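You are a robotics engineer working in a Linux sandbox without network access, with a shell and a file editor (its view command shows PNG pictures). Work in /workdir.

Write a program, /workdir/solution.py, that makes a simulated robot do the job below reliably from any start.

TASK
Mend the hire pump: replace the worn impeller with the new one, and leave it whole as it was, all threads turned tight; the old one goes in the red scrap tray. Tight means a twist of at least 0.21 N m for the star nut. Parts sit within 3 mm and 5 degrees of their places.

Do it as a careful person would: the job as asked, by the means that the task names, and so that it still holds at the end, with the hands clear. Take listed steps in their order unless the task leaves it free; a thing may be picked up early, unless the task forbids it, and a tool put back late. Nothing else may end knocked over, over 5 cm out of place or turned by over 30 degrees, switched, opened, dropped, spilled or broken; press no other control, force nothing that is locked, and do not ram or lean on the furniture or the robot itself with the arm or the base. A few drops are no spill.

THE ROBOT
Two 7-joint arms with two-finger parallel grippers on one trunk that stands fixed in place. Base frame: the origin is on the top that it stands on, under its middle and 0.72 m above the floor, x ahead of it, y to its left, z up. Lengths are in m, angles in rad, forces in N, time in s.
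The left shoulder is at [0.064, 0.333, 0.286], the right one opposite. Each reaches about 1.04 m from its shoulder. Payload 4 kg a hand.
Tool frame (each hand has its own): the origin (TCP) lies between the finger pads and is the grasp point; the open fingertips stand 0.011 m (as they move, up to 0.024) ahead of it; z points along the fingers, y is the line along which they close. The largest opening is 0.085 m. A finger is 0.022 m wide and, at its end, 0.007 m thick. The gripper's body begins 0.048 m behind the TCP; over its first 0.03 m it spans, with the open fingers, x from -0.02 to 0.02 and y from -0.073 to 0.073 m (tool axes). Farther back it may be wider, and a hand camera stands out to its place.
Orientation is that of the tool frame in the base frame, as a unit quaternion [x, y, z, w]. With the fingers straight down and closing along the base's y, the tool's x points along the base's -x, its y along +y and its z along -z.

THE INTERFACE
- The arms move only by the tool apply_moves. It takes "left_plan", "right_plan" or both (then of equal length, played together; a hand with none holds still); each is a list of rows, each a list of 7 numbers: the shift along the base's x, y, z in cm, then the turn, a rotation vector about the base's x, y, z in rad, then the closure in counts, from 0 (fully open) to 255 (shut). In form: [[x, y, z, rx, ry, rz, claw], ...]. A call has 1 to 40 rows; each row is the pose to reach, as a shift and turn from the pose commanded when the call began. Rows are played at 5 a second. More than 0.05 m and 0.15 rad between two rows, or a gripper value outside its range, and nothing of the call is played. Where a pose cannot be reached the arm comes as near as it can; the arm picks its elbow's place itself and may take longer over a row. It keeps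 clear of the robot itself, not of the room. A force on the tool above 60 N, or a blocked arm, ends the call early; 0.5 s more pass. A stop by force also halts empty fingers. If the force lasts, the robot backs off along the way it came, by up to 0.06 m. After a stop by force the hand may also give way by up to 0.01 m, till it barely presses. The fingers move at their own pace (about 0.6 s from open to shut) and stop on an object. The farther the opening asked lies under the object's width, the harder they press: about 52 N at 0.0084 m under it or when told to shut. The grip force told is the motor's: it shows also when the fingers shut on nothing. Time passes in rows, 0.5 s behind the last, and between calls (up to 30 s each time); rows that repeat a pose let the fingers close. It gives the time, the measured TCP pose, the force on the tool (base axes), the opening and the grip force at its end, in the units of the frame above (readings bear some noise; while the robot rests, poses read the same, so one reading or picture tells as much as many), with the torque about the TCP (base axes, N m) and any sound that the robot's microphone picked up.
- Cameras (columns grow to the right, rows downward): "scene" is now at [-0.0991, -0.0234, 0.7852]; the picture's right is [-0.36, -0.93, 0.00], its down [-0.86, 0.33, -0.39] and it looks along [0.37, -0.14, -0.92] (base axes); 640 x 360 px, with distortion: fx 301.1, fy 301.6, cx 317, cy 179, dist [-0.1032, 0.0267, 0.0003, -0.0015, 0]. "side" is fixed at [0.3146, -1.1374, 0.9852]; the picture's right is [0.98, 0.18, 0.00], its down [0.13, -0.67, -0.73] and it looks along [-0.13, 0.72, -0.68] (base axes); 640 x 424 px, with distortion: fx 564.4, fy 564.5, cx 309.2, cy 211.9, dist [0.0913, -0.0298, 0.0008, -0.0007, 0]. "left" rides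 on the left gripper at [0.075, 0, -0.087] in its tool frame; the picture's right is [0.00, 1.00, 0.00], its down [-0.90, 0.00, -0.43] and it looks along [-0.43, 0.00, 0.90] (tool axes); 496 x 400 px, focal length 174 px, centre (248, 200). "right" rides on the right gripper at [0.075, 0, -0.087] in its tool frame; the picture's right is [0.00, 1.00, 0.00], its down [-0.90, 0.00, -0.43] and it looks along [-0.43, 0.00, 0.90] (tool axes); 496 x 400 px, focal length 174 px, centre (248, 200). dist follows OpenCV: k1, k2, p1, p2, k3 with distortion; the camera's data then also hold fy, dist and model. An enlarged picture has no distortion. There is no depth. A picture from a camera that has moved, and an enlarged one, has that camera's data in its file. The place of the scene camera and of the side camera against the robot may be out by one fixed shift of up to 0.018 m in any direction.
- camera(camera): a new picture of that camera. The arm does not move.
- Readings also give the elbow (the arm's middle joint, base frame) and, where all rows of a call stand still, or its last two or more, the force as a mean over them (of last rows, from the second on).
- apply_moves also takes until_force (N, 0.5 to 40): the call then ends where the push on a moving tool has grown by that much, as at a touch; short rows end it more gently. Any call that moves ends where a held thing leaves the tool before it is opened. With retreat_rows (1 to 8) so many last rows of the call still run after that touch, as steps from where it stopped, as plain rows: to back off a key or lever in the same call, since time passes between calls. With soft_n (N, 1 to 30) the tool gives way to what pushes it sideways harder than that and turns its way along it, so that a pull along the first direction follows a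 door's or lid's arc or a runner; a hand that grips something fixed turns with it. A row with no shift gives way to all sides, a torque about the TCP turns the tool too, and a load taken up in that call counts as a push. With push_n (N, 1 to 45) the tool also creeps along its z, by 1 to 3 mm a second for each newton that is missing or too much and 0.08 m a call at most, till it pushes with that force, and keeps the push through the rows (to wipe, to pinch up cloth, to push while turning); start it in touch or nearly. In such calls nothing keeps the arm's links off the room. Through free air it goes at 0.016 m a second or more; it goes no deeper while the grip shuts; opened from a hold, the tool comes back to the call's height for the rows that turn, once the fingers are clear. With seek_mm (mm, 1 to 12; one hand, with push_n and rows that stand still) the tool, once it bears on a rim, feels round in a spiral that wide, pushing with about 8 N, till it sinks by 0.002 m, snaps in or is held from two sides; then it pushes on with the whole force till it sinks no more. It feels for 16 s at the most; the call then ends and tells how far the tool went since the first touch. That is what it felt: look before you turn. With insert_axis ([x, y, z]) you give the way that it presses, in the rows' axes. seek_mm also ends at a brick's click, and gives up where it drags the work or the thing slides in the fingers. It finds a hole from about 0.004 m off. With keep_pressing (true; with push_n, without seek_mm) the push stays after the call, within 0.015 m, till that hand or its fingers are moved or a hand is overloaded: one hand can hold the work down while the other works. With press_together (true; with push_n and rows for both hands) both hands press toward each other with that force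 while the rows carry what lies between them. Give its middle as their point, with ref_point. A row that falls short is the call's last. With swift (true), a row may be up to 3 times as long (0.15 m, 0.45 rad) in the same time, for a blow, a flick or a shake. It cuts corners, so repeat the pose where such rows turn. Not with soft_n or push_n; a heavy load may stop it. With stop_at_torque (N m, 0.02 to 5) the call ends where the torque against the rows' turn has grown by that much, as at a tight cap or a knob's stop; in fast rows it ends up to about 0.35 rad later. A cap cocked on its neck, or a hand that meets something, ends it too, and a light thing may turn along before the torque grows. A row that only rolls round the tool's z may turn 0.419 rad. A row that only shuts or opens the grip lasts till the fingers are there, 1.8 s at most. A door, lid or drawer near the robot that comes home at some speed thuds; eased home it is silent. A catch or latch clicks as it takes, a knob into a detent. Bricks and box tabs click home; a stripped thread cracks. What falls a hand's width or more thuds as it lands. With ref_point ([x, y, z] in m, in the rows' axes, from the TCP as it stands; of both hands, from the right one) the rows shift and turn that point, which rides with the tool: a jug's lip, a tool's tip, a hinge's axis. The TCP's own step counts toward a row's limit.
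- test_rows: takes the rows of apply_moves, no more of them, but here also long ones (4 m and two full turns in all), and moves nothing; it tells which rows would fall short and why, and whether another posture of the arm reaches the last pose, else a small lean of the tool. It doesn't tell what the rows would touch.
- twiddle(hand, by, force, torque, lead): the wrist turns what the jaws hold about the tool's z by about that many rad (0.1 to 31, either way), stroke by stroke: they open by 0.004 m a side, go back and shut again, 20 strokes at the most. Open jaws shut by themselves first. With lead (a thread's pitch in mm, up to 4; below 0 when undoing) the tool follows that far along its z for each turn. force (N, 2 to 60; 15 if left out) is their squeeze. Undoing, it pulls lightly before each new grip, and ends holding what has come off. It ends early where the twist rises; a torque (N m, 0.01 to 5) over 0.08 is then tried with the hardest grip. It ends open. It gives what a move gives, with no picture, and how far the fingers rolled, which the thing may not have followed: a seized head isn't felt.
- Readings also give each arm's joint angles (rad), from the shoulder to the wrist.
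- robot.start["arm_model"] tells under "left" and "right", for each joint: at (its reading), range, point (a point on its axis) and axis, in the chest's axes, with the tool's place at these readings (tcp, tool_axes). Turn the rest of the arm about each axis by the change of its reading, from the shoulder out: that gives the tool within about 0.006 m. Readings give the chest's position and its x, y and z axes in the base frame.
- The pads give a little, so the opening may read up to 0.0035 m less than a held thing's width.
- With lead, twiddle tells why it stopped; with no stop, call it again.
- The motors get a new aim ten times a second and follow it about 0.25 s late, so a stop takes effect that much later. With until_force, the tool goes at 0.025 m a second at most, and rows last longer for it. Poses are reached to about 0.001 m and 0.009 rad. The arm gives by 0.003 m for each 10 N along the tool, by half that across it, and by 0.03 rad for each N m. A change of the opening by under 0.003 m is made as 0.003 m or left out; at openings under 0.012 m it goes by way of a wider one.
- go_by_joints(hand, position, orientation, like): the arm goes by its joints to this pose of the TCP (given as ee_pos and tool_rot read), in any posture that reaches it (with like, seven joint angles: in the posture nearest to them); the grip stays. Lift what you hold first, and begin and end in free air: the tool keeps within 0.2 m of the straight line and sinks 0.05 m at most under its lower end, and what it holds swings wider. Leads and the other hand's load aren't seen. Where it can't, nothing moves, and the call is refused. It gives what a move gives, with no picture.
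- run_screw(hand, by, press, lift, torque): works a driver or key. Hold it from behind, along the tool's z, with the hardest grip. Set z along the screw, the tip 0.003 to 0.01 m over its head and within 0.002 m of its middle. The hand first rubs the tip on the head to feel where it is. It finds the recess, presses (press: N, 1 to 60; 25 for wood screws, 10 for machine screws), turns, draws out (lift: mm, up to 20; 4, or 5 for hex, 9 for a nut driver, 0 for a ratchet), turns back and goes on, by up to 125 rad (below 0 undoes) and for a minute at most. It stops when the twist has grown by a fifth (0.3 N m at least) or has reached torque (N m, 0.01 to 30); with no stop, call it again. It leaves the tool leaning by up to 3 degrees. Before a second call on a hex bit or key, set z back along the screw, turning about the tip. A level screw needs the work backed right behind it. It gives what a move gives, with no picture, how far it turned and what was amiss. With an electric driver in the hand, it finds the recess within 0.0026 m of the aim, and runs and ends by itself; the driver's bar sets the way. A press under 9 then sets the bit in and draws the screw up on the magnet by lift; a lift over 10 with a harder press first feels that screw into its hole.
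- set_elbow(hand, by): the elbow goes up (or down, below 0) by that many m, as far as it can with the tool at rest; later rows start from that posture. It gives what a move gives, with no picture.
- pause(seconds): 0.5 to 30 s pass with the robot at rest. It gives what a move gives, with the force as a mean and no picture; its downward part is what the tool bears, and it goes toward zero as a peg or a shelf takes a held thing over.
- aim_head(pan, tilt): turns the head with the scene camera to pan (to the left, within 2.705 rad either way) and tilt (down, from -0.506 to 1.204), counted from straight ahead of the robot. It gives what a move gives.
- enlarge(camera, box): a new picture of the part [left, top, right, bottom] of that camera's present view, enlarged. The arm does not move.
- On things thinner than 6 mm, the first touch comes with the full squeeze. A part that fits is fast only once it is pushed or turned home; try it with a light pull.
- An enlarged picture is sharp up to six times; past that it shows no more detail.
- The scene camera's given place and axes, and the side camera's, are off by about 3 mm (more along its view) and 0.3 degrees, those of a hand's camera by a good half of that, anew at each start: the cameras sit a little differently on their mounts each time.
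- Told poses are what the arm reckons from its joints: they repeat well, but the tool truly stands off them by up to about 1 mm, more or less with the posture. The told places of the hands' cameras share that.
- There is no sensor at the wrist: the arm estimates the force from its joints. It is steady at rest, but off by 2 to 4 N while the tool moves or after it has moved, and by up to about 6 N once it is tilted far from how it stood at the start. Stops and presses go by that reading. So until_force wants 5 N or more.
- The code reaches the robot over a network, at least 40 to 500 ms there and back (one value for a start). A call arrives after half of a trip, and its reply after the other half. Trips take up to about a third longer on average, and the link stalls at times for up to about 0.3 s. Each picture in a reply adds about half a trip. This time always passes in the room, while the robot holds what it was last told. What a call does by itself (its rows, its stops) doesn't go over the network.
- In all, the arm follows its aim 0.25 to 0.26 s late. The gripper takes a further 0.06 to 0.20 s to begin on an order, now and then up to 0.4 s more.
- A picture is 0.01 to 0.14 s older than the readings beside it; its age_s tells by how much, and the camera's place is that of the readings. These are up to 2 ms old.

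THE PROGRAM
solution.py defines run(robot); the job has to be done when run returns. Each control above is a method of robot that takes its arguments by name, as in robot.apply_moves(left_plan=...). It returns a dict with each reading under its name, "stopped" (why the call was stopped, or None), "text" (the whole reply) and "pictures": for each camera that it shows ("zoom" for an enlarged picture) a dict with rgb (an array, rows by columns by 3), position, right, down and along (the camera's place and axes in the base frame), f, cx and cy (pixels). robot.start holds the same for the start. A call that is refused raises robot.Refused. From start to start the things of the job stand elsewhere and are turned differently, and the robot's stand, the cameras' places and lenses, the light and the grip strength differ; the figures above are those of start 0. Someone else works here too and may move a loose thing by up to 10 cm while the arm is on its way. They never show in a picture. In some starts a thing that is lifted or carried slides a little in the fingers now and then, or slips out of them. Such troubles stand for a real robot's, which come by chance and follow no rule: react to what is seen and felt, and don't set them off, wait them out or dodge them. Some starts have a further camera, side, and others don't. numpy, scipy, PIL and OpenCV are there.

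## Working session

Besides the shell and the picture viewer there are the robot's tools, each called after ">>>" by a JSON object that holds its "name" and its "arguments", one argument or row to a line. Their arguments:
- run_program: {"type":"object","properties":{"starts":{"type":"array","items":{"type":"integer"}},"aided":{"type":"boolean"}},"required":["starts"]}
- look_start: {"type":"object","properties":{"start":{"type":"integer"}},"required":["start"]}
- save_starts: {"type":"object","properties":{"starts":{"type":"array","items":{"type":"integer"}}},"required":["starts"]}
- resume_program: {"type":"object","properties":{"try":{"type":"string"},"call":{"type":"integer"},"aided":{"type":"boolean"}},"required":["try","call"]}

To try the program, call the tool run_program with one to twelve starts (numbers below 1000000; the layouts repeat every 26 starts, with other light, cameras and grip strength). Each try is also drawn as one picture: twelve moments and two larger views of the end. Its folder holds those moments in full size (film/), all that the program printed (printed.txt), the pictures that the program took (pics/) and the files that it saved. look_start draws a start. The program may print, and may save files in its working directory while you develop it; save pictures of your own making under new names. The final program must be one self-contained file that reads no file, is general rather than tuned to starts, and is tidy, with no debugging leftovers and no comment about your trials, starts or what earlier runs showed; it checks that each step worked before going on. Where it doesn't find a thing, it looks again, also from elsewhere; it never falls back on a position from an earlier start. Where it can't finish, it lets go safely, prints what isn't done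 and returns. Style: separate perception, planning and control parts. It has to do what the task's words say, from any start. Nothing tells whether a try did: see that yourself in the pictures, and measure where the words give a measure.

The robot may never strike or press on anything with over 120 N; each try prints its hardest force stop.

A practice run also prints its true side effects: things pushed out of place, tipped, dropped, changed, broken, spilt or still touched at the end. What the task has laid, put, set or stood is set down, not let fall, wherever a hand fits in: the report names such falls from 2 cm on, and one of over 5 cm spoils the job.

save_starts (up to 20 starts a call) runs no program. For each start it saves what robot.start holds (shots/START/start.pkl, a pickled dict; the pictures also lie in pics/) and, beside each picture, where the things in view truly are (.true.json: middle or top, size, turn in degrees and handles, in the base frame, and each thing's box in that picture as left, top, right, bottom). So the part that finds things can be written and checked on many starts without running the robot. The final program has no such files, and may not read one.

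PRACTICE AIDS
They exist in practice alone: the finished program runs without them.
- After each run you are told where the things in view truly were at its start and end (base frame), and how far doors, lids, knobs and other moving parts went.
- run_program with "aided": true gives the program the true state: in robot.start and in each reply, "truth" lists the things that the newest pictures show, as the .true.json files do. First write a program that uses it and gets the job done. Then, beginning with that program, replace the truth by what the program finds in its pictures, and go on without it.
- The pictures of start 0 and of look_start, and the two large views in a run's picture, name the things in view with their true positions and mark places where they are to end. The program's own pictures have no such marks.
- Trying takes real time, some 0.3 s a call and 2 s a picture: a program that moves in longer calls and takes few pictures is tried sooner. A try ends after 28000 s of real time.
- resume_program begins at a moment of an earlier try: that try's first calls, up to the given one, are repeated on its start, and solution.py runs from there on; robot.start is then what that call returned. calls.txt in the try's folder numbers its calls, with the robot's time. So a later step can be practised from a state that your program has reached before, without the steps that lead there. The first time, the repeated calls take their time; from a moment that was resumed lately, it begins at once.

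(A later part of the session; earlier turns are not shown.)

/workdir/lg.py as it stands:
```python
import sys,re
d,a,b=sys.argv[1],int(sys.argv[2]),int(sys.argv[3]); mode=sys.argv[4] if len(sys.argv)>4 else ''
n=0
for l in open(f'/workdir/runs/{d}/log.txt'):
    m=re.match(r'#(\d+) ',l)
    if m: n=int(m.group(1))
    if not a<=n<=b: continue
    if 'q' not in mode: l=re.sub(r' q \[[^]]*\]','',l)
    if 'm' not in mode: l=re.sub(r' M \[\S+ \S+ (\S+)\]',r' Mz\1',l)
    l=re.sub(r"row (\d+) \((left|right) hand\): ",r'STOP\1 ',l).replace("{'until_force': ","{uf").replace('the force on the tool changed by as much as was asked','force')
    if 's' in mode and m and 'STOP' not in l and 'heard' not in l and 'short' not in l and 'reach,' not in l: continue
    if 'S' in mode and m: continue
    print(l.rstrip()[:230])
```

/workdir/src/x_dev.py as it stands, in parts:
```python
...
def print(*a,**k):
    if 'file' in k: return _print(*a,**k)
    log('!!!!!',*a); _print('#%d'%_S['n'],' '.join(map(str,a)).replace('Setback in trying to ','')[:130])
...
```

View /workdir/pics/m.png

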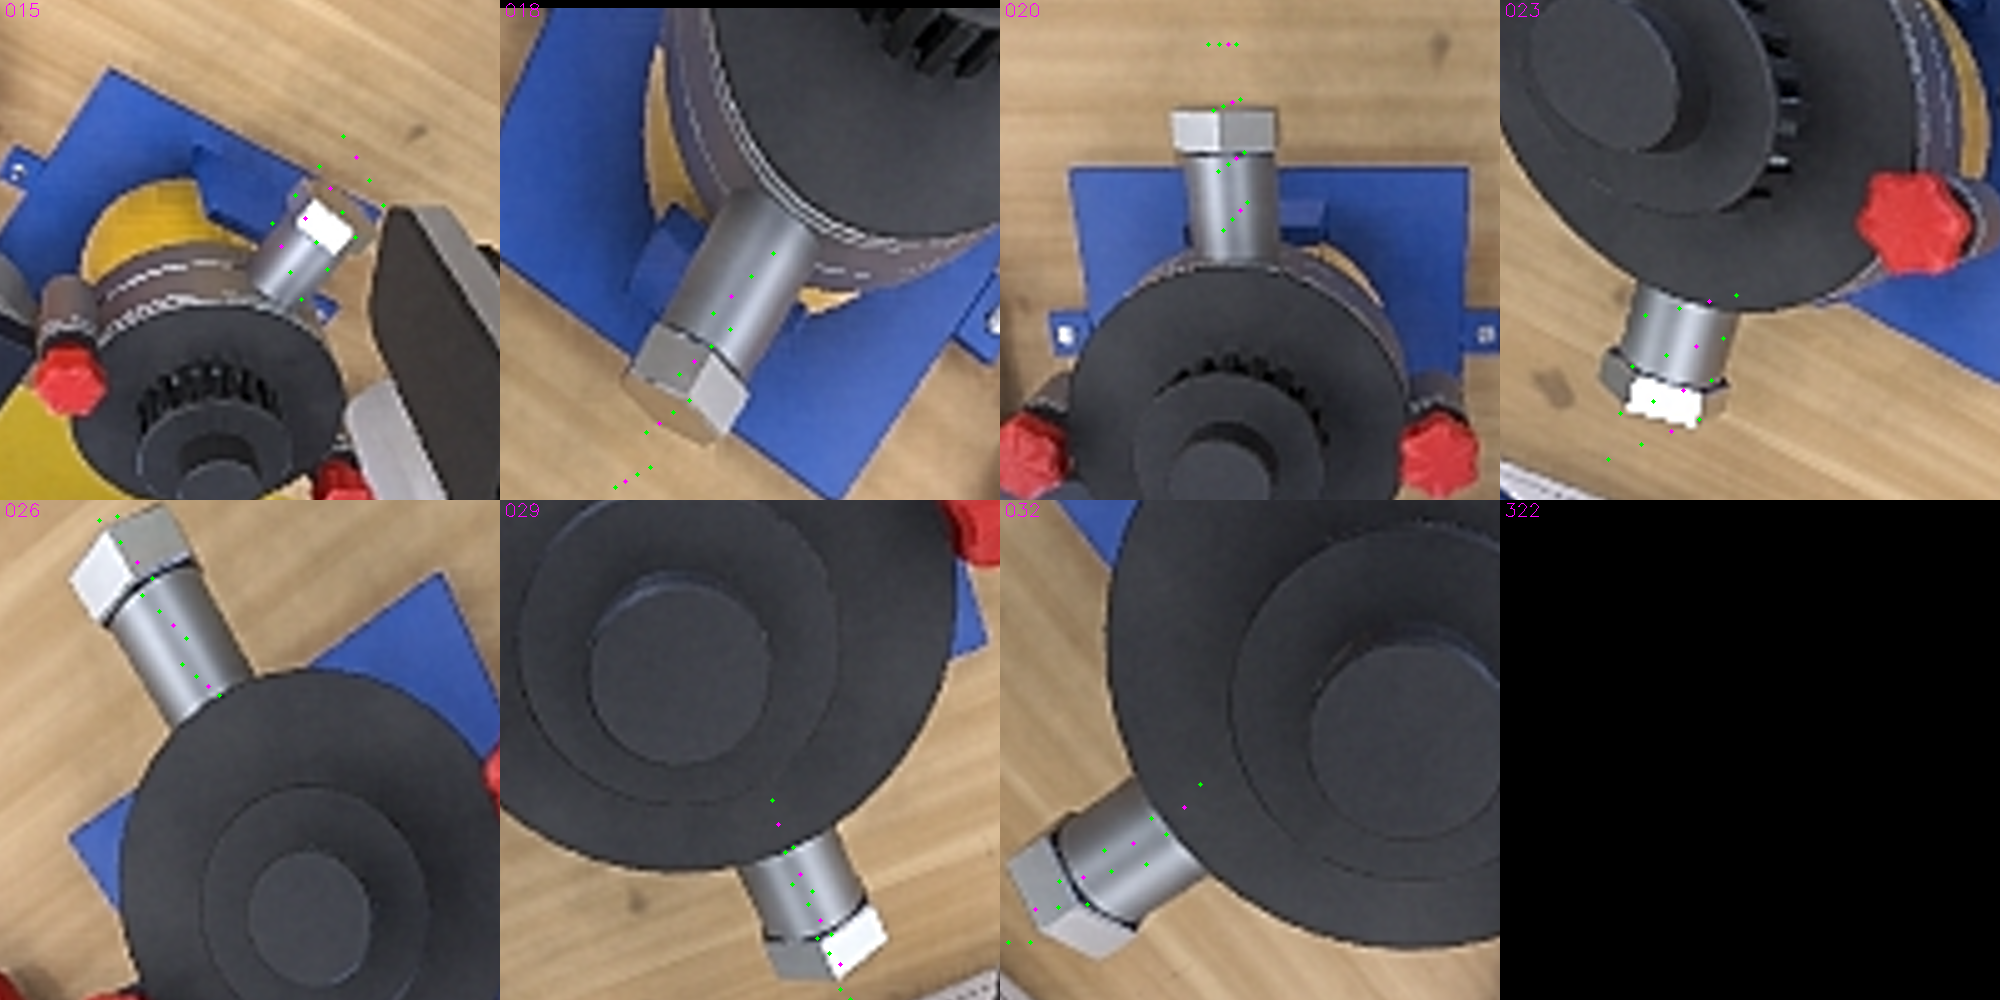

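```bash
cd /workdir && wc -l runs/018_start9/calls.txt; grep -n "stop_at_torque" runs/018_start9/calls.txt | sed -n 16,20p | cut -c1-200; sed -n 1,12p runs/018_start9/calls.txt | cut -c1-160; python3 lg.py 018_start9 476 483 | cut -c1-150
cat > solution.py <<'E'
import numpy as np
def run(robot):
    def row(a,c,n=1): 
        r=robot.apply_moves(left_plan=[[0,0,0,0,0,a*(i+1)/n,c] for i in range(n)]); return r
    r=row(0,255); m0=r['left_moment'][2]; print('m0',m0,r['left_width'],r['left_gripper_force'])
    r=row(-1.0,255,10); out=['%.2f'%(r['left_moment'][2]-m0)]
    for k in range(26):
        r=row(-0.04,255); out.append('%.2f/%.1f'%(r['left_moment'][2]-m0,r['left_width']*1000))
    print(*out)
    r=row(0,123); print('open %.2f'%(r['left_moment'][2]-m0))
    robot.enlarge(camera='left',box=[198,220,298,300])
    r=row(2.04,123,6); r=row(0,255); m0=r['left_moment'][2]; out=[]
    for k in range(22):
        r=row(-0.06,255); out.append('%.2f/%.1f'%(r['left_moment'][2]-m0,r['left_width']*1000))
    print(*out)
    r=row(0,123); print('open %.2f'%(r['left_moment'][2]-m0))
    r=robot.enlarge(camera='left',box=[198,220,298,300]); print([(t['centre'],t['yaw']) for t in r['truth'] if t['name']=='star nut'])
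    r=row(0.6,123,2)
    r=robot.twiddle(hand='left',by=-1.0,torque=0.3,lead=1,force=30); print([l for l in r['text'].split('\n') if not l.startswith(('left_','right_','chest','head'))])
    r=robot.enlarge(camera='left',box=[198,220,298,300]); print([(t['centre'],t['yaw']) for t in r['truth'] if t['name']=='star nut'])
E
```

```text
2754 runs/018_start9/calls.txt
1 0.8 s apply_moves
2 8.2 s apply_moves
3 8.9 s apply_moves
4 12.3 s apply_moves
5 14.8 s aim_head
6 14.9 s camera
7 17.6 s aim_head
8 17.7 s camera
9 19.6 s aim_head
10 19.7 s camera
11 19.8 s camera
12 23.8 s apply_moves
#476 l t723 6r [0.0 0.0 -0.3] -2.00 255 {'stop_at_torque': 0.4} -> [110.6 -178.2 172.9] h-61.8 l0.2 F [-0.5 2.2 0.6] Mz0.12 w30.0
#477 l t724 1r [0.0 0.0 0.0] 0.00 123  -> [110.6 -178.3 173.0] h-61.1 l0.3 F [0.7 0.1 0.3] Mz0.13 w44.4
#478 l t724 1r [0.0 0.0 0.0] 0.00 123  -> [110.5 -178.2 172.9] h-61.2 l0.3 F [0.6 0.1 0.5] Mz0.12 w44.4
#479 l t727 5r [0.0 0.0 0.0] 2.00 123  -> [110.2 -177.5 173.0] h53.2 l0.1 F [0.2 0.9 0.9] Mz0.10 w44.4
#480 l t727 1r [-0.1 -0.1 -0.2] -0.00 123  -> [110.6 -178.0 172.3] h53.2 l0.1 F [-0.2 0.7 1.0] Mz0.13 w44.4
#481 l t729 1r [0.0 0.0 0.0] 0.00 255  -> [110.3 -177.8 172.6] h53.2 l0.3 F [0.2 0.1 0.7] Mz0.13 w30.0
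#482 l t731 6r [0.0 0.0 -0.3] -2.00 255 {'stop_at_torque': 0.4} -> [111.0 -178.8 172.3] h-47.8 l0.1 F [0.3 1.0 0.9] Mz0.03 w28.8 STOP6 the torque grew
#483 l t732 1r [0.0 0.0 0.0] 0.00 123  -> [111.0 -178.8 172.3] h-47.5 l0.1 F [0.1 -0.4 -0.5] Mz0.16 w44.0
```

```bash
cd /workdir && ls && cat solution.py && wc -l src/*.py
```

```text
__pycache__
build.py
core.py
dbg.py
devlib.py
lg.py
mont.py
pics
runs
shots
solution.py
src
start0
t1.py
t10.py
t2.py
t3.py
t4.py
t5.py
t6.py
t7.py
t8.py
t9.py
tools_dump.py
topview.py
tq.py
import numpy as np
def run(robot):
    def row(a,c,n=1): 
        r=robot.apply_moves(left_plan=[[0,0,0,0,0,a*(i+1)/n,c] for i in range(n)]); return r
    r=row(0,255); m0=r['left_moment'][2]; print('m0',m0,r['left_width'],r['left_gripper_force'])
    r=row(-1.0,255,10); out=['%.2f'%(r['left_moment'][2]-m0)]
    for k in range(26):
        r=row(-0.04,255); out.append('%.2f/%.1f'%(r['left_moment'][2]-m0,r['left_width']*1000))
    print(*out)
    r=row(0,123); print('open %.2f'%(r['left_moment'][2]-m0))
    robot.enlarge(camera='left',box=[198,220,298,300])
    r=row(2.04,123,6); r=row(0,255); m0=r['left_moment'][2]; out=[]
    for k in range(22):
        r=row(-0.06,255); out.append('%.2f/%.1f'%(r['left_moment'][2]-m0,r['left_width']*1000))
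    print(*out)
    r=row(0,123); print('open %.2f'%(r['left_moment'][2]-m0))
    r=robot.enlarge(camera='left',box=[198,220,298,300]); print([(t['centre'],t['yaw']) for t in r['truth'] if t['name']=='star nut'])
    r=row(0.6,123,2)
    r=robot.twiddle(hand='left',by=-1.0,torque=0.3,lead=1,force=30); print([l for l in r['text'].split('\n') if not l.startswith(('left_','right_','chest','head'))])
    r=robot.enlarge(camera='left',box=[198,220,298,300]); print([(t['centre'],t['yaw']) for t in r['truth'] if t['name']=='star nut'])
  255 src/a_geometry.py
  435 src/b_perception.py
  261 src/c_planning.py
  411 src/d_control.py
  160 src/e_job.py
   76 src/x_dev.py
   40 src/x_survey.py
 1638 total
```

```bash
cd /workdir && cat src/d_control.py
```

```text
# =================================================================== control

class Rig:
    """The robot, with its latest readings and the sounds heard."""

    def __init__(self, robot):
        self.robot, self.readings, self.sounds = robot, robot.start, ""

    def call(self, control, **arguments):
        try:
            reply = getattr(self.robot, control)(**arguments)
        except self.robot.Refused as refusal:
            raise Setback(f"{control} was refused: {refusal}") from refusal
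        if "left_ee_pos" in reply:
            self.readings = reply
        self.sounds += " ".join(line for line in reply["text"].splitlines() if line.startswith("heard"))
        return reply

    def look(self, pan):
        self.call("aim_head", pan=float(np.clip(pan, -2.7, 2.7)), tilt=1.2)
        return View(self.call("camera", camera="scene")["pictures"]["scene"])


class Slip(Setback):
    """What was held has left the fingers."""


class Arm:
    """One arm with its gripper and camera. It keeps track of the pose last commanded, its aim."""

    def __init__(self, rig, name):
        self.rig, self.name = rig, name
        start = rig.readings
        base = start["arm_model"][name]["point"][0]
        self.reach = Reach(np.add(start["chest position"], (base[0], base[1], 0)))
        self.aim, self.aim_is_sure = self.tool, True
        self.asked_opening, self.held_width = FULL_OPENING, 0.0
        self.mount = self.tool.inverse() @ camera_pose(start["pictures"][name])
        self.lens = View(start["pictures"][name])
        self.correction = np.zeros(6)

    def reading(self, what):
        return self.rig.readings[f"{self.name}_{what}"]

    @property
    def tool(self):
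        return Pose(self.reading("ee_pos"), Rotation.from_quat(self.reading("tool_rot")).as_matrix())

    @property
    def opening(self):
        return self.reading("width")

    @property
    def links(self):
        joints = self.reach.shoulder, self.reading("elbow"), self.reach.wrist(self.tool), self.tool.p
        return [Rod(start, end, radius) for start, end, radius in zip(joints, joints[1:], (0.055, 0.055, 0.09))]

    def rows(self, poses):
        claw = int(round(255 * (1 - np.clip(self.asked_opening / FULL_OPENING, 0, 1))))
        rows, last = [], np.zeros(3)
        for pose in poses:
            vector = turn_vector(pose.R @ self.aim.R.T)
            last = min(vector, vector - 2 * np.pi * unit(vector), key=lambda way: np.linalg.norm(way - last))
            rows.append([*map(float, 100 * (pose.p - self.aim.p)), *map(float, last), claw])
        return {f"{self.name}_plan": rows}

    def can_reach(self, poses):
        """Whether the arm itself says that it can go through these poses."""
        rows = [row for start, goal in zip([self.aim, *poses], poses) for row in self.reach.route(start, goal, 0.15, 0.5)]
        return "fall short" not in self.rig.call("test_rows", **self.rows(rows[:40]))["text"]

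    def play(self, poses, **options):
        """Runs the tool through poses. Returns why it was stopped, or None."""
        poses, stopped = list(poses), None
        while poses and not stopped:
            batch, poses = poses[:40], poses[40:]
            stopped = self.rig.call("apply_moves", **self.rows(batch), **options)["stopped"]
            self.aim = batch[-1]
            if stopped or "push_n" in options:
                self.aim, self.aim_is_sure = self.tool, False
        if self.opening < self.held_width - 0.008:
            self.held_width = 0.0
            raise Slip("it slipped out of the fingers")
        return stopped

    def move(self, goal, stride=0.045):
        """Goes to a pose in free air, and brings the aim into line with where the tool is."""
        stopped = self.play(self.reach.route(self.aim, goal, stride))
        miss = np.concatenate([self.tool.p - self.aim.p, turn_vector(self.tool.R @ self.aim.R.T)])
        off, turned = np.linalg.norm(miss.reshape(2, 3), axis=1)
        sure = self.aim_is_sure and off < 0.003 and turned < 0.02
        self.aim, self.aim_is_sure = self.aim.nudged(miss * (0.3 if sure else 1.0)), True
        if stopped or off > 0.008 or turned > 0.06:
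            raise Setback(stopped or "the arm fell short")

    def probe(self, z, force, stride=0.003):
        """Goes straight up or down toward a height until the force grows by so much; returns whether it did."""
        start, was_sure = self.aim, self.aim_is_sure
        rises = np.linspace(0, z - start.p[2], int(abs(z - start.p[2]) / stride) + 2)[1:]
        touched = bool(self.play([start.raised(rise) for rise in rises], until_force=force))
        if touched:
            self.aim, self.aim_is_sure = start.raised(self.tool.p[2] - start.p[2]), was_sure
        return touched

    def seek(self, force, width):
        """Feels round under a downward push until the held part sinks."""
        self.play([self.aim] * 2, push_n=force, seek_mm=width, insert_axis=[0, 0, -1])

    def roll(self, angle, rise=0.0, axis=None, **options):
        """Turns the tool about the vertical through itself or through a point; returns the angle turned."""
        start, step = self.aim, 0.4 if axis is None else 0.14
        axis = start.p if axis is None else axis
        shares = np.linspace(0, 1, int(abs(angle) / step) + 2)[1:]
        self.play([start.turned_about(axis, share * angle).raised(share * rise) for share in shares], **options)
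        return self.reach.roll(self.aim) - self.reach.roll(start)

    def open(self, opening):
        self.asked_opening, self.held_width = opening, 0.0
        self.play([self.aim])

    def grip(self, width):
        """Shuts the fingers on something of this width."""
        self.open(0.0)
        if abs(self.opening - width + 0.001) > 0.005:
            raise Slip("the fingers did not close on it")
        self.held_width = self.opening

    def look(self, points=None):
        """A picture of the hand's camera, enlarged round some points if they are given."""
        if points is None:
            picture = self.rig.call("camera", camera=self.name)["pictures"][self.name]
        else:
            self.lens.camera = self.tool @ self.mount
            size = np.array(self.lens.rgb.shape[1::-1])
            pixels = self.lens.project(points)
            half = size / 2 * np.clip(((np.ptp(pixels, axis=0) + 45) / size).max(), 1 / 5, 1)
            middle = np.clip((pixels.min(0) + pixels.max(0)) / 2, half, size - half)
            box = [int(round(edge)) for edge in (*(middle - half), *(middle + half))]
            picture = self.rig.call("enlarge", camera=self.name, box=box)["pictures"]["zoom"]
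        return View(picture, camera_pose(picture) @ self.mount.inverse(), self.opening, self.correction)


class Hand:
    """What one arm does with the pump's parts. Each skill checks its own outcome and raises a Setback if it failed."""
    PITCH, THREAD, TIGHT = 0.001, 0.006, 0.26

    def __init__(self, arm, site):
        self.arm, self.site, self.planner = arm, site, Planner(site, arm.reach)
        self.part = self.grip = None  # the part in the fingers, and the tool's pose in that part's frame

    # ---- getting about and looking

    def travel(self, goal, opening=None):
        spheres = hand_spheres(max(self.arm.opening, opening or 0))
        if self.part:
            rim = self.grip.inverse().apply(self.part.kind.shape.points[::7])
            spheres = np.vstack([spheres, np.column_stack([rim, np.zeros(len(rim))])])
        corners = self.planner.path(self.arm.aim, goal, spheres)
        if opening is not None:
            self.arm.asked_opening = opening
        for corner in corners:
            self.arm.move(corner, 0.03 if self.part else 0.045)

    def look_from(self, place, roll=0.0):
        self.travel(self.planner.viewpoint(place, roll), FULL_OPENING)
        return self.arm.look()

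    def sight(self, part, shift=0.012):
        """Whether a part shows close to where it should be; if so, its pose is brought up to date."""
        view = self.arm.look(part.pose.apply(part.kind.shape.points))
        pose = measure(part.kind, [view], part.pose, (shift, shift, 0), np.pi if part.kind is NUT else 0.3)
        part.pose = pose or part.pose
        return pose is not None

    def find(self, part):
        """Searches the bench for a part, first near where it was."""
        rounds = [self.site.pump.apply((x, y, 0.34)) for x, y in ((0.25, 0), (-0.25, 0), (0, 0.2), (0.4, 0.2), (-0.4, 0.2))]
        for place in [part.pose.levelled(0.2).p] + rounds:
            view = self.look_from(place)
            found = [pose for pose in locate(part.kind, view, self.arm.aim.levelled(0).p, place[2])
                     if not any(other.where == "bench" and other is not part and apart(other.pose, pose) < 0.02
                                for other in self.site.parts)]
            if found:
                pose = min(found, key=partial(apart, part.pose))
                part.pose, part.where = Pose.level(*pose.p, part.pose.yaw + wrap(pose.yaw - part.pose.yaw, np.pi)), "bench"
                return
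        raise Setback(f"the {part.kind.name} is nowhere to be seen")

    # ---- taking and putting

    def choose(self, part, targets):
        for source, grip, target in self.planner.picks(part, targets)[:8]:
            here, there = source @ grip, target @ grip
            high = here.raised(max(HOVER, 0.2 - here.p[2]))
            if self.arm.can_reach([high, here, high, there.raised(HOVER), there]):
                return source, grip, target
        raise Setback(f"the {part.kind.name} is out of reach")

    def take(self, part, targets):
        """Grips a part so that it can go to one of the targets, and lifts it. Returns that target."""
        for _ in range(4):
            if part.where == "lost":
                self.find(part)
            source, grip, target = self.choose(part, targets)
            self.travel((source @ grip).raised(HOVER), part.kind.grip_width + 0.022)
            if part.where != "pump" and not self.sight(part):
                part.where = "lost"
            elif apart(source, part.pose) < 0.01:
                break
        else:
            raise Setback(f"the {part.kind.name} does not stay where it was seen")
        source = part.pose if part.kind.has_ears else Pose(part.pose.p, source.R)
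        self.arm.move((source @ grip).raised(0.03))
        if self.arm.probe((source @ grip).p[2], 10, 0.005):
            raise Setback(f"the fingers met something over the {part.kind.name}")
        self.close_on(part, source)
        self.lift(0.012 + (part.kind.entry - part.pose.p[2] if part.where == "pump" else 0))
        return target

    def close_on(self, part, pose):
        self.part = part
        self.arm.grip(part.kind.grip_width)
        self.grip = pose.inverse() @ self.arm.aim

    def lift(self, by):
        self.part.where = "hand"
        self.arm.move(self.arm.aim.raised(by), 0.003)

    @property
    def held_pose(self):
        return self.arm.tool @ self.grip.inverse()

    def check_hold(self):
        """Measures how the part now lies in the fingers."""
        view = self.arm.look(self.held_pose.apply(self.part.kind.shape.points))
        pose = measure_held(self.part.kind, view, view.tool @ self.grip.inverse())
        if pose is not None:
            self.grip = pose.inverse() @ view.tool
        return pose is not None

    def bring_over(self, target, height):
        """Carries the part to a height over a pose, and lines it up with that pose as it lies in the fingers."""
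        self.travel(target.raised(height) @ self.grip)
        self.check_hold()
        self.arm.move(target.raised(height) @ self.grip)

    def settle(self, target):
        """Lowers the part until it bears; returns how high over the target it has stopped."""
        for force in (6, 8):
            self.arm.probe((target @ self.grip).p[2] - 0.006, force)
            if self.held_pose.p[2] - target.p[2] < 0.004:
                break
        return self.held_pose.p[2] - target.p[2]

    def release(self, where, z):
        part, self.part = self.part, None
        part.pose, part.where = self.held_pose.levelled(z), where
        self.arm.open(part.kind.grip_width + 0.014)
        self.arm.move(self.arm.aim.raised(HOVER), 0.015)
        return part

    def put_down(self, target, where="bench"):
        self.bring_over(target, 0.035)
        if self.settle(target) > 0.005:
            raise Setback("something is in the way")
        part = self.release(where, target.p[2])
        if not self.sight(part):
            part.where = "lost"
            raise Setback(f"the {part.kind.name} is not where it was put")

    def recover(self, setback):
        """Brings the hand back to free air and empty, with what it holds put down on the bench."""
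        if self.part and isinstance(setback, Slip):
            if self.part.where == "hand":
                self.part.pose = self.held_pose
            self.part.where, self.part = "pump" if self.part.where == "pump" else "lost", None
        if self.part and self.part.where == "hand":
            self.arm.move(self.arm.aim.raised(0.03), 0.005)
            self.put_down(self.planner.parking([self.part], self.grip)[self.part])
        else:
            self.part = None
            self.arm.open(min(self.arm.opening + 0.014, FULL_OPENING))
            self.arm.move(self.arm.aim.raised(np.clip(0.25 - self.arm.aim.p[2], 0, HOVER)), 0.015)

    # ---- fitting

    def insert(self, target):
        """Lowers the held part over its studs or shaft until it rests at the target."""
        kind = self.part.kind
        for _ in range(3):
            self.bring_over(target, kind.entry - target.p[2] + 0.012)
            if self.settle(target) > 0.0045:
                self.arm.seek(8, 4)
            pose = self.held_pose
            if pose.p[2] - target.p[2] < 0.0045 and apart(pose, target) < 0.005:
                return
            self.arm.move(self.arm.aim.raised(kind.entry + 0.012 - pose.p[2]), 0.005)
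        raise Setback(f"the {kind.name} does not go on")

    def check_seat(self, part):
        """Looks whether a part that was let go lies in its place."""
        part.pose = Pose(part.home.p, part.pose.R)
        twist = self.sight(part, 0.008) and wrap(part.pose.yaw - part.home.yaw, np.pi) * part.kind.has_ears
        if twist is False or abs(twist) > 0.05 or apart(part.pose, part.home) > 0.0025:
            raise Setback(f"the {part.kind.name} does not sit in its place")
        part.pose = part.home

    def press_home(self, part):
        """Presses on a part's middle with shut fingers until it snaps in."""
        top = part.home.raised(part.kind.shape.height + 0.024 - part.kind.grip_height)
        upright, _ = next(grips(part.kind))
        tool = self.planner.best_hold(part, upright, [top])[0] @ upright
        self.travel(tool.raised(0.03))
        self.arm.open(0.0)
        self.arm.probe(tool.p[2] - 0.006, 8)
        start, self.arm.rig.sounds = self.arm.aim, ""
        while "snap" not in self.arm.rig.sounds and self.arm.reading("force")[2] < 48 and start.p[2] - self.arm.aim.p[2] < 0.03:
            if self.arm.play([self.arm.aim.raised(-0.002)]):
                break
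        self.arm.play([start])
        self.arm.move(start.raised(0.03))
        if "snap" not in self.arm.rig.sounds:
            raise Setback(f"the {part.kind.name} did not snap home")

    # ---- the star nuts

    def nut_tool(self, nut, direction):
        return tool_pose((*nut.home.p[:2], nut.pose.p[2] + NUT.grip_height), direction)

    def free_stroke(self, nut):
        """The headings between which the hand can turn a nut, in the order that undoes it."""
        for margin in (0.015, 0.03, 0.045):
            ends = self.planner.stroke(nut.home.p + NUT.grip_height * UP, margin)
            tools = [self.nut_tool(nut, direction) for direction in np.linspace(*ends, 5)]
            if self.arm.can_reach([tools[0].raised(HOVER), *tools]):
                return ends
        raise Setback("the arm cannot turn the nut")

    def regrip(self, nut, direction):
        """Takes a new hold on a nut that sits on its stud."""
        tool = self.nut_tool(nut, direction)
        if apart(self.arm.aim, tool) > 0.006 or self.arm.aim.p[2] > tool.p[2] + 0.01:
            self.travel(tool.raised(HOVER), 0.044)
            self.arm.move(tool.raised(0.025))
            if self.arm.probe(tool.p[2], 10, 0.005):
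                raise Setback("the fingers met something over the nut")
        else:
            self.arm.open(0.044)
            self.arm.roll(self.arm.reach.roll(tool) - self.arm.reach.roll(self.arm.aim))
            self.arm.move(tool)
        self.close_on(nut, Pose.level(*nut.home.p[:2], nut.pose.p[2], direction - np.pi / 2))

    def wind(self, nut, direction, **options):
        """Turns the gripped nut until the hand has a heading, following the thread."""
        angle = wrap(direction - self.arm.reach.swing(nut.home.p)) - self.arm.reach.roll(self.arm.aim)
        rise = np.clip(nut.pose.p[2] + self.PITCH * angle / (2 * np.pi), NUT.seat, NUT.seat + self.THREAD) - nut.pose.p[2]
        turned = self.arm.roll(angle, rise, **options)
        nut.pose = nut.pose.raised(rise * turned / angle)
        return abs(turned)

    def comes_off(self):
        """Pulls lightly on the gripped nut; if it stays, the hand goes back."""
        start = self.arm.aim
        self.arm.probe(start.p[2] + 0.006, 8, 0.001)
        if self.arm.tool.p[2] - start.p[2] > 0.004:
            return True
        self.arm.play([start])
        return False

    def unscrew(self, nut):
        """Undoes a nut and lifts it off its stud."""
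        first, last = self.free_stroke(nut)
        turned = 0.0
        while turned < 12 * 2 * np.pi:
            self.regrip(nut, first)
            turned += self.wind(nut, last)
            if nut.pose.p[2] > NUT.seat + self.THREAD / 2 and self.comes_off():
                return self.lift(NUT.entry + 0.012 - self.held_pose.p[2])
        raise Setback("the nut does not come off")

    def start_nut(self, nut):
        """Takes a loose nut, sets it on its stud and turns it until the thread holds it."""
        last, first = self.free_stroke(nut)
        self.take(nut, [nut.home])
        target = Pose.level(*nut.home.p[:2], NUT.seat + self.THREAD, first - np.pi / 2)
        for _ in range(3):
            self.insert(target)
            nut.pose = target
            self.wind(nut, last, axis=nut.home.p)
            if not self.comes_off():
                nut.where = "pump"
                return
            self.lift(NUT.entry + 0.012 - self.held_pose.p[2])
        raise Setback("the nut does not catch its thread")

    def tighten(self, nut):
        """Runs a nut down its stud until it takes a tight twist, as felt when the fingers let go of it."""
        last, first = self.free_stroke(nut)
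        turned = 0.0
        while turned < 9 * 2 * np.pi:
            self.regrip(nut, first)
            turned += self.wind(nut, last, stop_at_torque=0.4)
            twist = self.arm.reading("moment")[2]
            self.arm.open(0.044)
            self.part = None
            if nut.pose.p[2] < NUT.seat + 0.0015 and twist - self.arm.reading("moment")[2] > self.TIGHT:
                nut.pose = nut.home
                return self.arm.move(self.arm.aim.raised(HOVER), 0.015)
        raise Setback("the nut does not get tight")
```

>>> {"name": "resume_program", "arguments": {
  "try": "018_start9",
  "call": 481,
  "aided": true
}}

```text
start 9: the program ran to its end; ended at 802 s after 59 calls; force stops 0; side effects: none; picture: runs/019_start9/film.png
truly, at the start (base frame, m): wear plate middle [0.11, -0.1, 0.146], turned -90.0 degrees; strainer middle [0.11, -0.1, 0.163], turned -90.0 degrees; new impeller middle [0.257, -0.352, 0.018], turned -111.0 degrees; star nut middle [0.11, -0.022, 0.155], turned -90.0 degrees; star nut middle [0.11, -0.178, 0.155], turned -90.0 degrees; scrap top [0.1, 0.15, 0.004], turned -90.0 degrees; leaflet middle [0.462, -0.217, 0.133], turned -85.0 degrees
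truly, at the end (base frame, m): wear plate middle [0.11, -0.101, 0.146], turned -90.0 degrees; strainer middle [0.109, -0.101, 0.163], turned -90.0 degrees; new impeller middle [0.11, -0.1, 0.132], turned -141.0 degrees; star nut middle [0.279, -0.22, 0.012], turned 113.0 degrees; star nut middle [0.11, -0.178, 0.155], turned -98.0 degrees; worn impeller middle [0.098, 0.133, 0.022], turned -60.0 degrees; scrap top [0.1, 0.15, 0.004], turned -90.0 degrees; leaflet middle [0.462, -0.217, 0.133], turned -85.0 degrees; red scrap tray middle [0.1, 0.15, 0.015], turned -90.0 degrees
m0 0.14 0.03 40.6
-0.03 0.00/30.0 -0.01/30.0 -0.02/30.0 -0.08/30.0 -0.09/30.0 -0.03/30.0 -0.01/30.0 0.01/30.0 0.03/30.0 -0.03/30.0 0.00/30.0 -0.10/30.0 0.13/30.0 0.24/29.6 0.20/29.6 0.09/29.6 0.26/29.6 0.19/29.6 0.32/29.6 0.09/29.6 0.15/29.2 0.36/29.2 0.40/29.2 0.42/29.2 0.28/28.8 0.22/28.8
open -0.08
0.31/29.2 0.34/29.2 0.43/29.2 0.38/29.2 0.57/29.2 0.49/29.6 0.39/29.6 0.42/30.0 0.28/29.6 0.32/29.6 0.22/29.2 0.49/29.2 0.63/28.8 0.78/29.2 0.88/29.2 0.69/29.6 0.72/29.6 0.31/30.0 0.25/30.0 0.33/29.6 0.21/29.6 0.20/29.2
open -0.01
[([0.279, -0.22, 0.012], 113.0), ([0.11, -0.178, 0.155], -100.0)]
['clock: 801.6', 'fingers rolled: 0.0', 'strokes: 2', 'stopped: the twist at the wrist rose to the torque asked for']
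[([0.279, -0.22, 0.012], 113.0), ([0.11, -0.178, 0.155], -98.0)]
```

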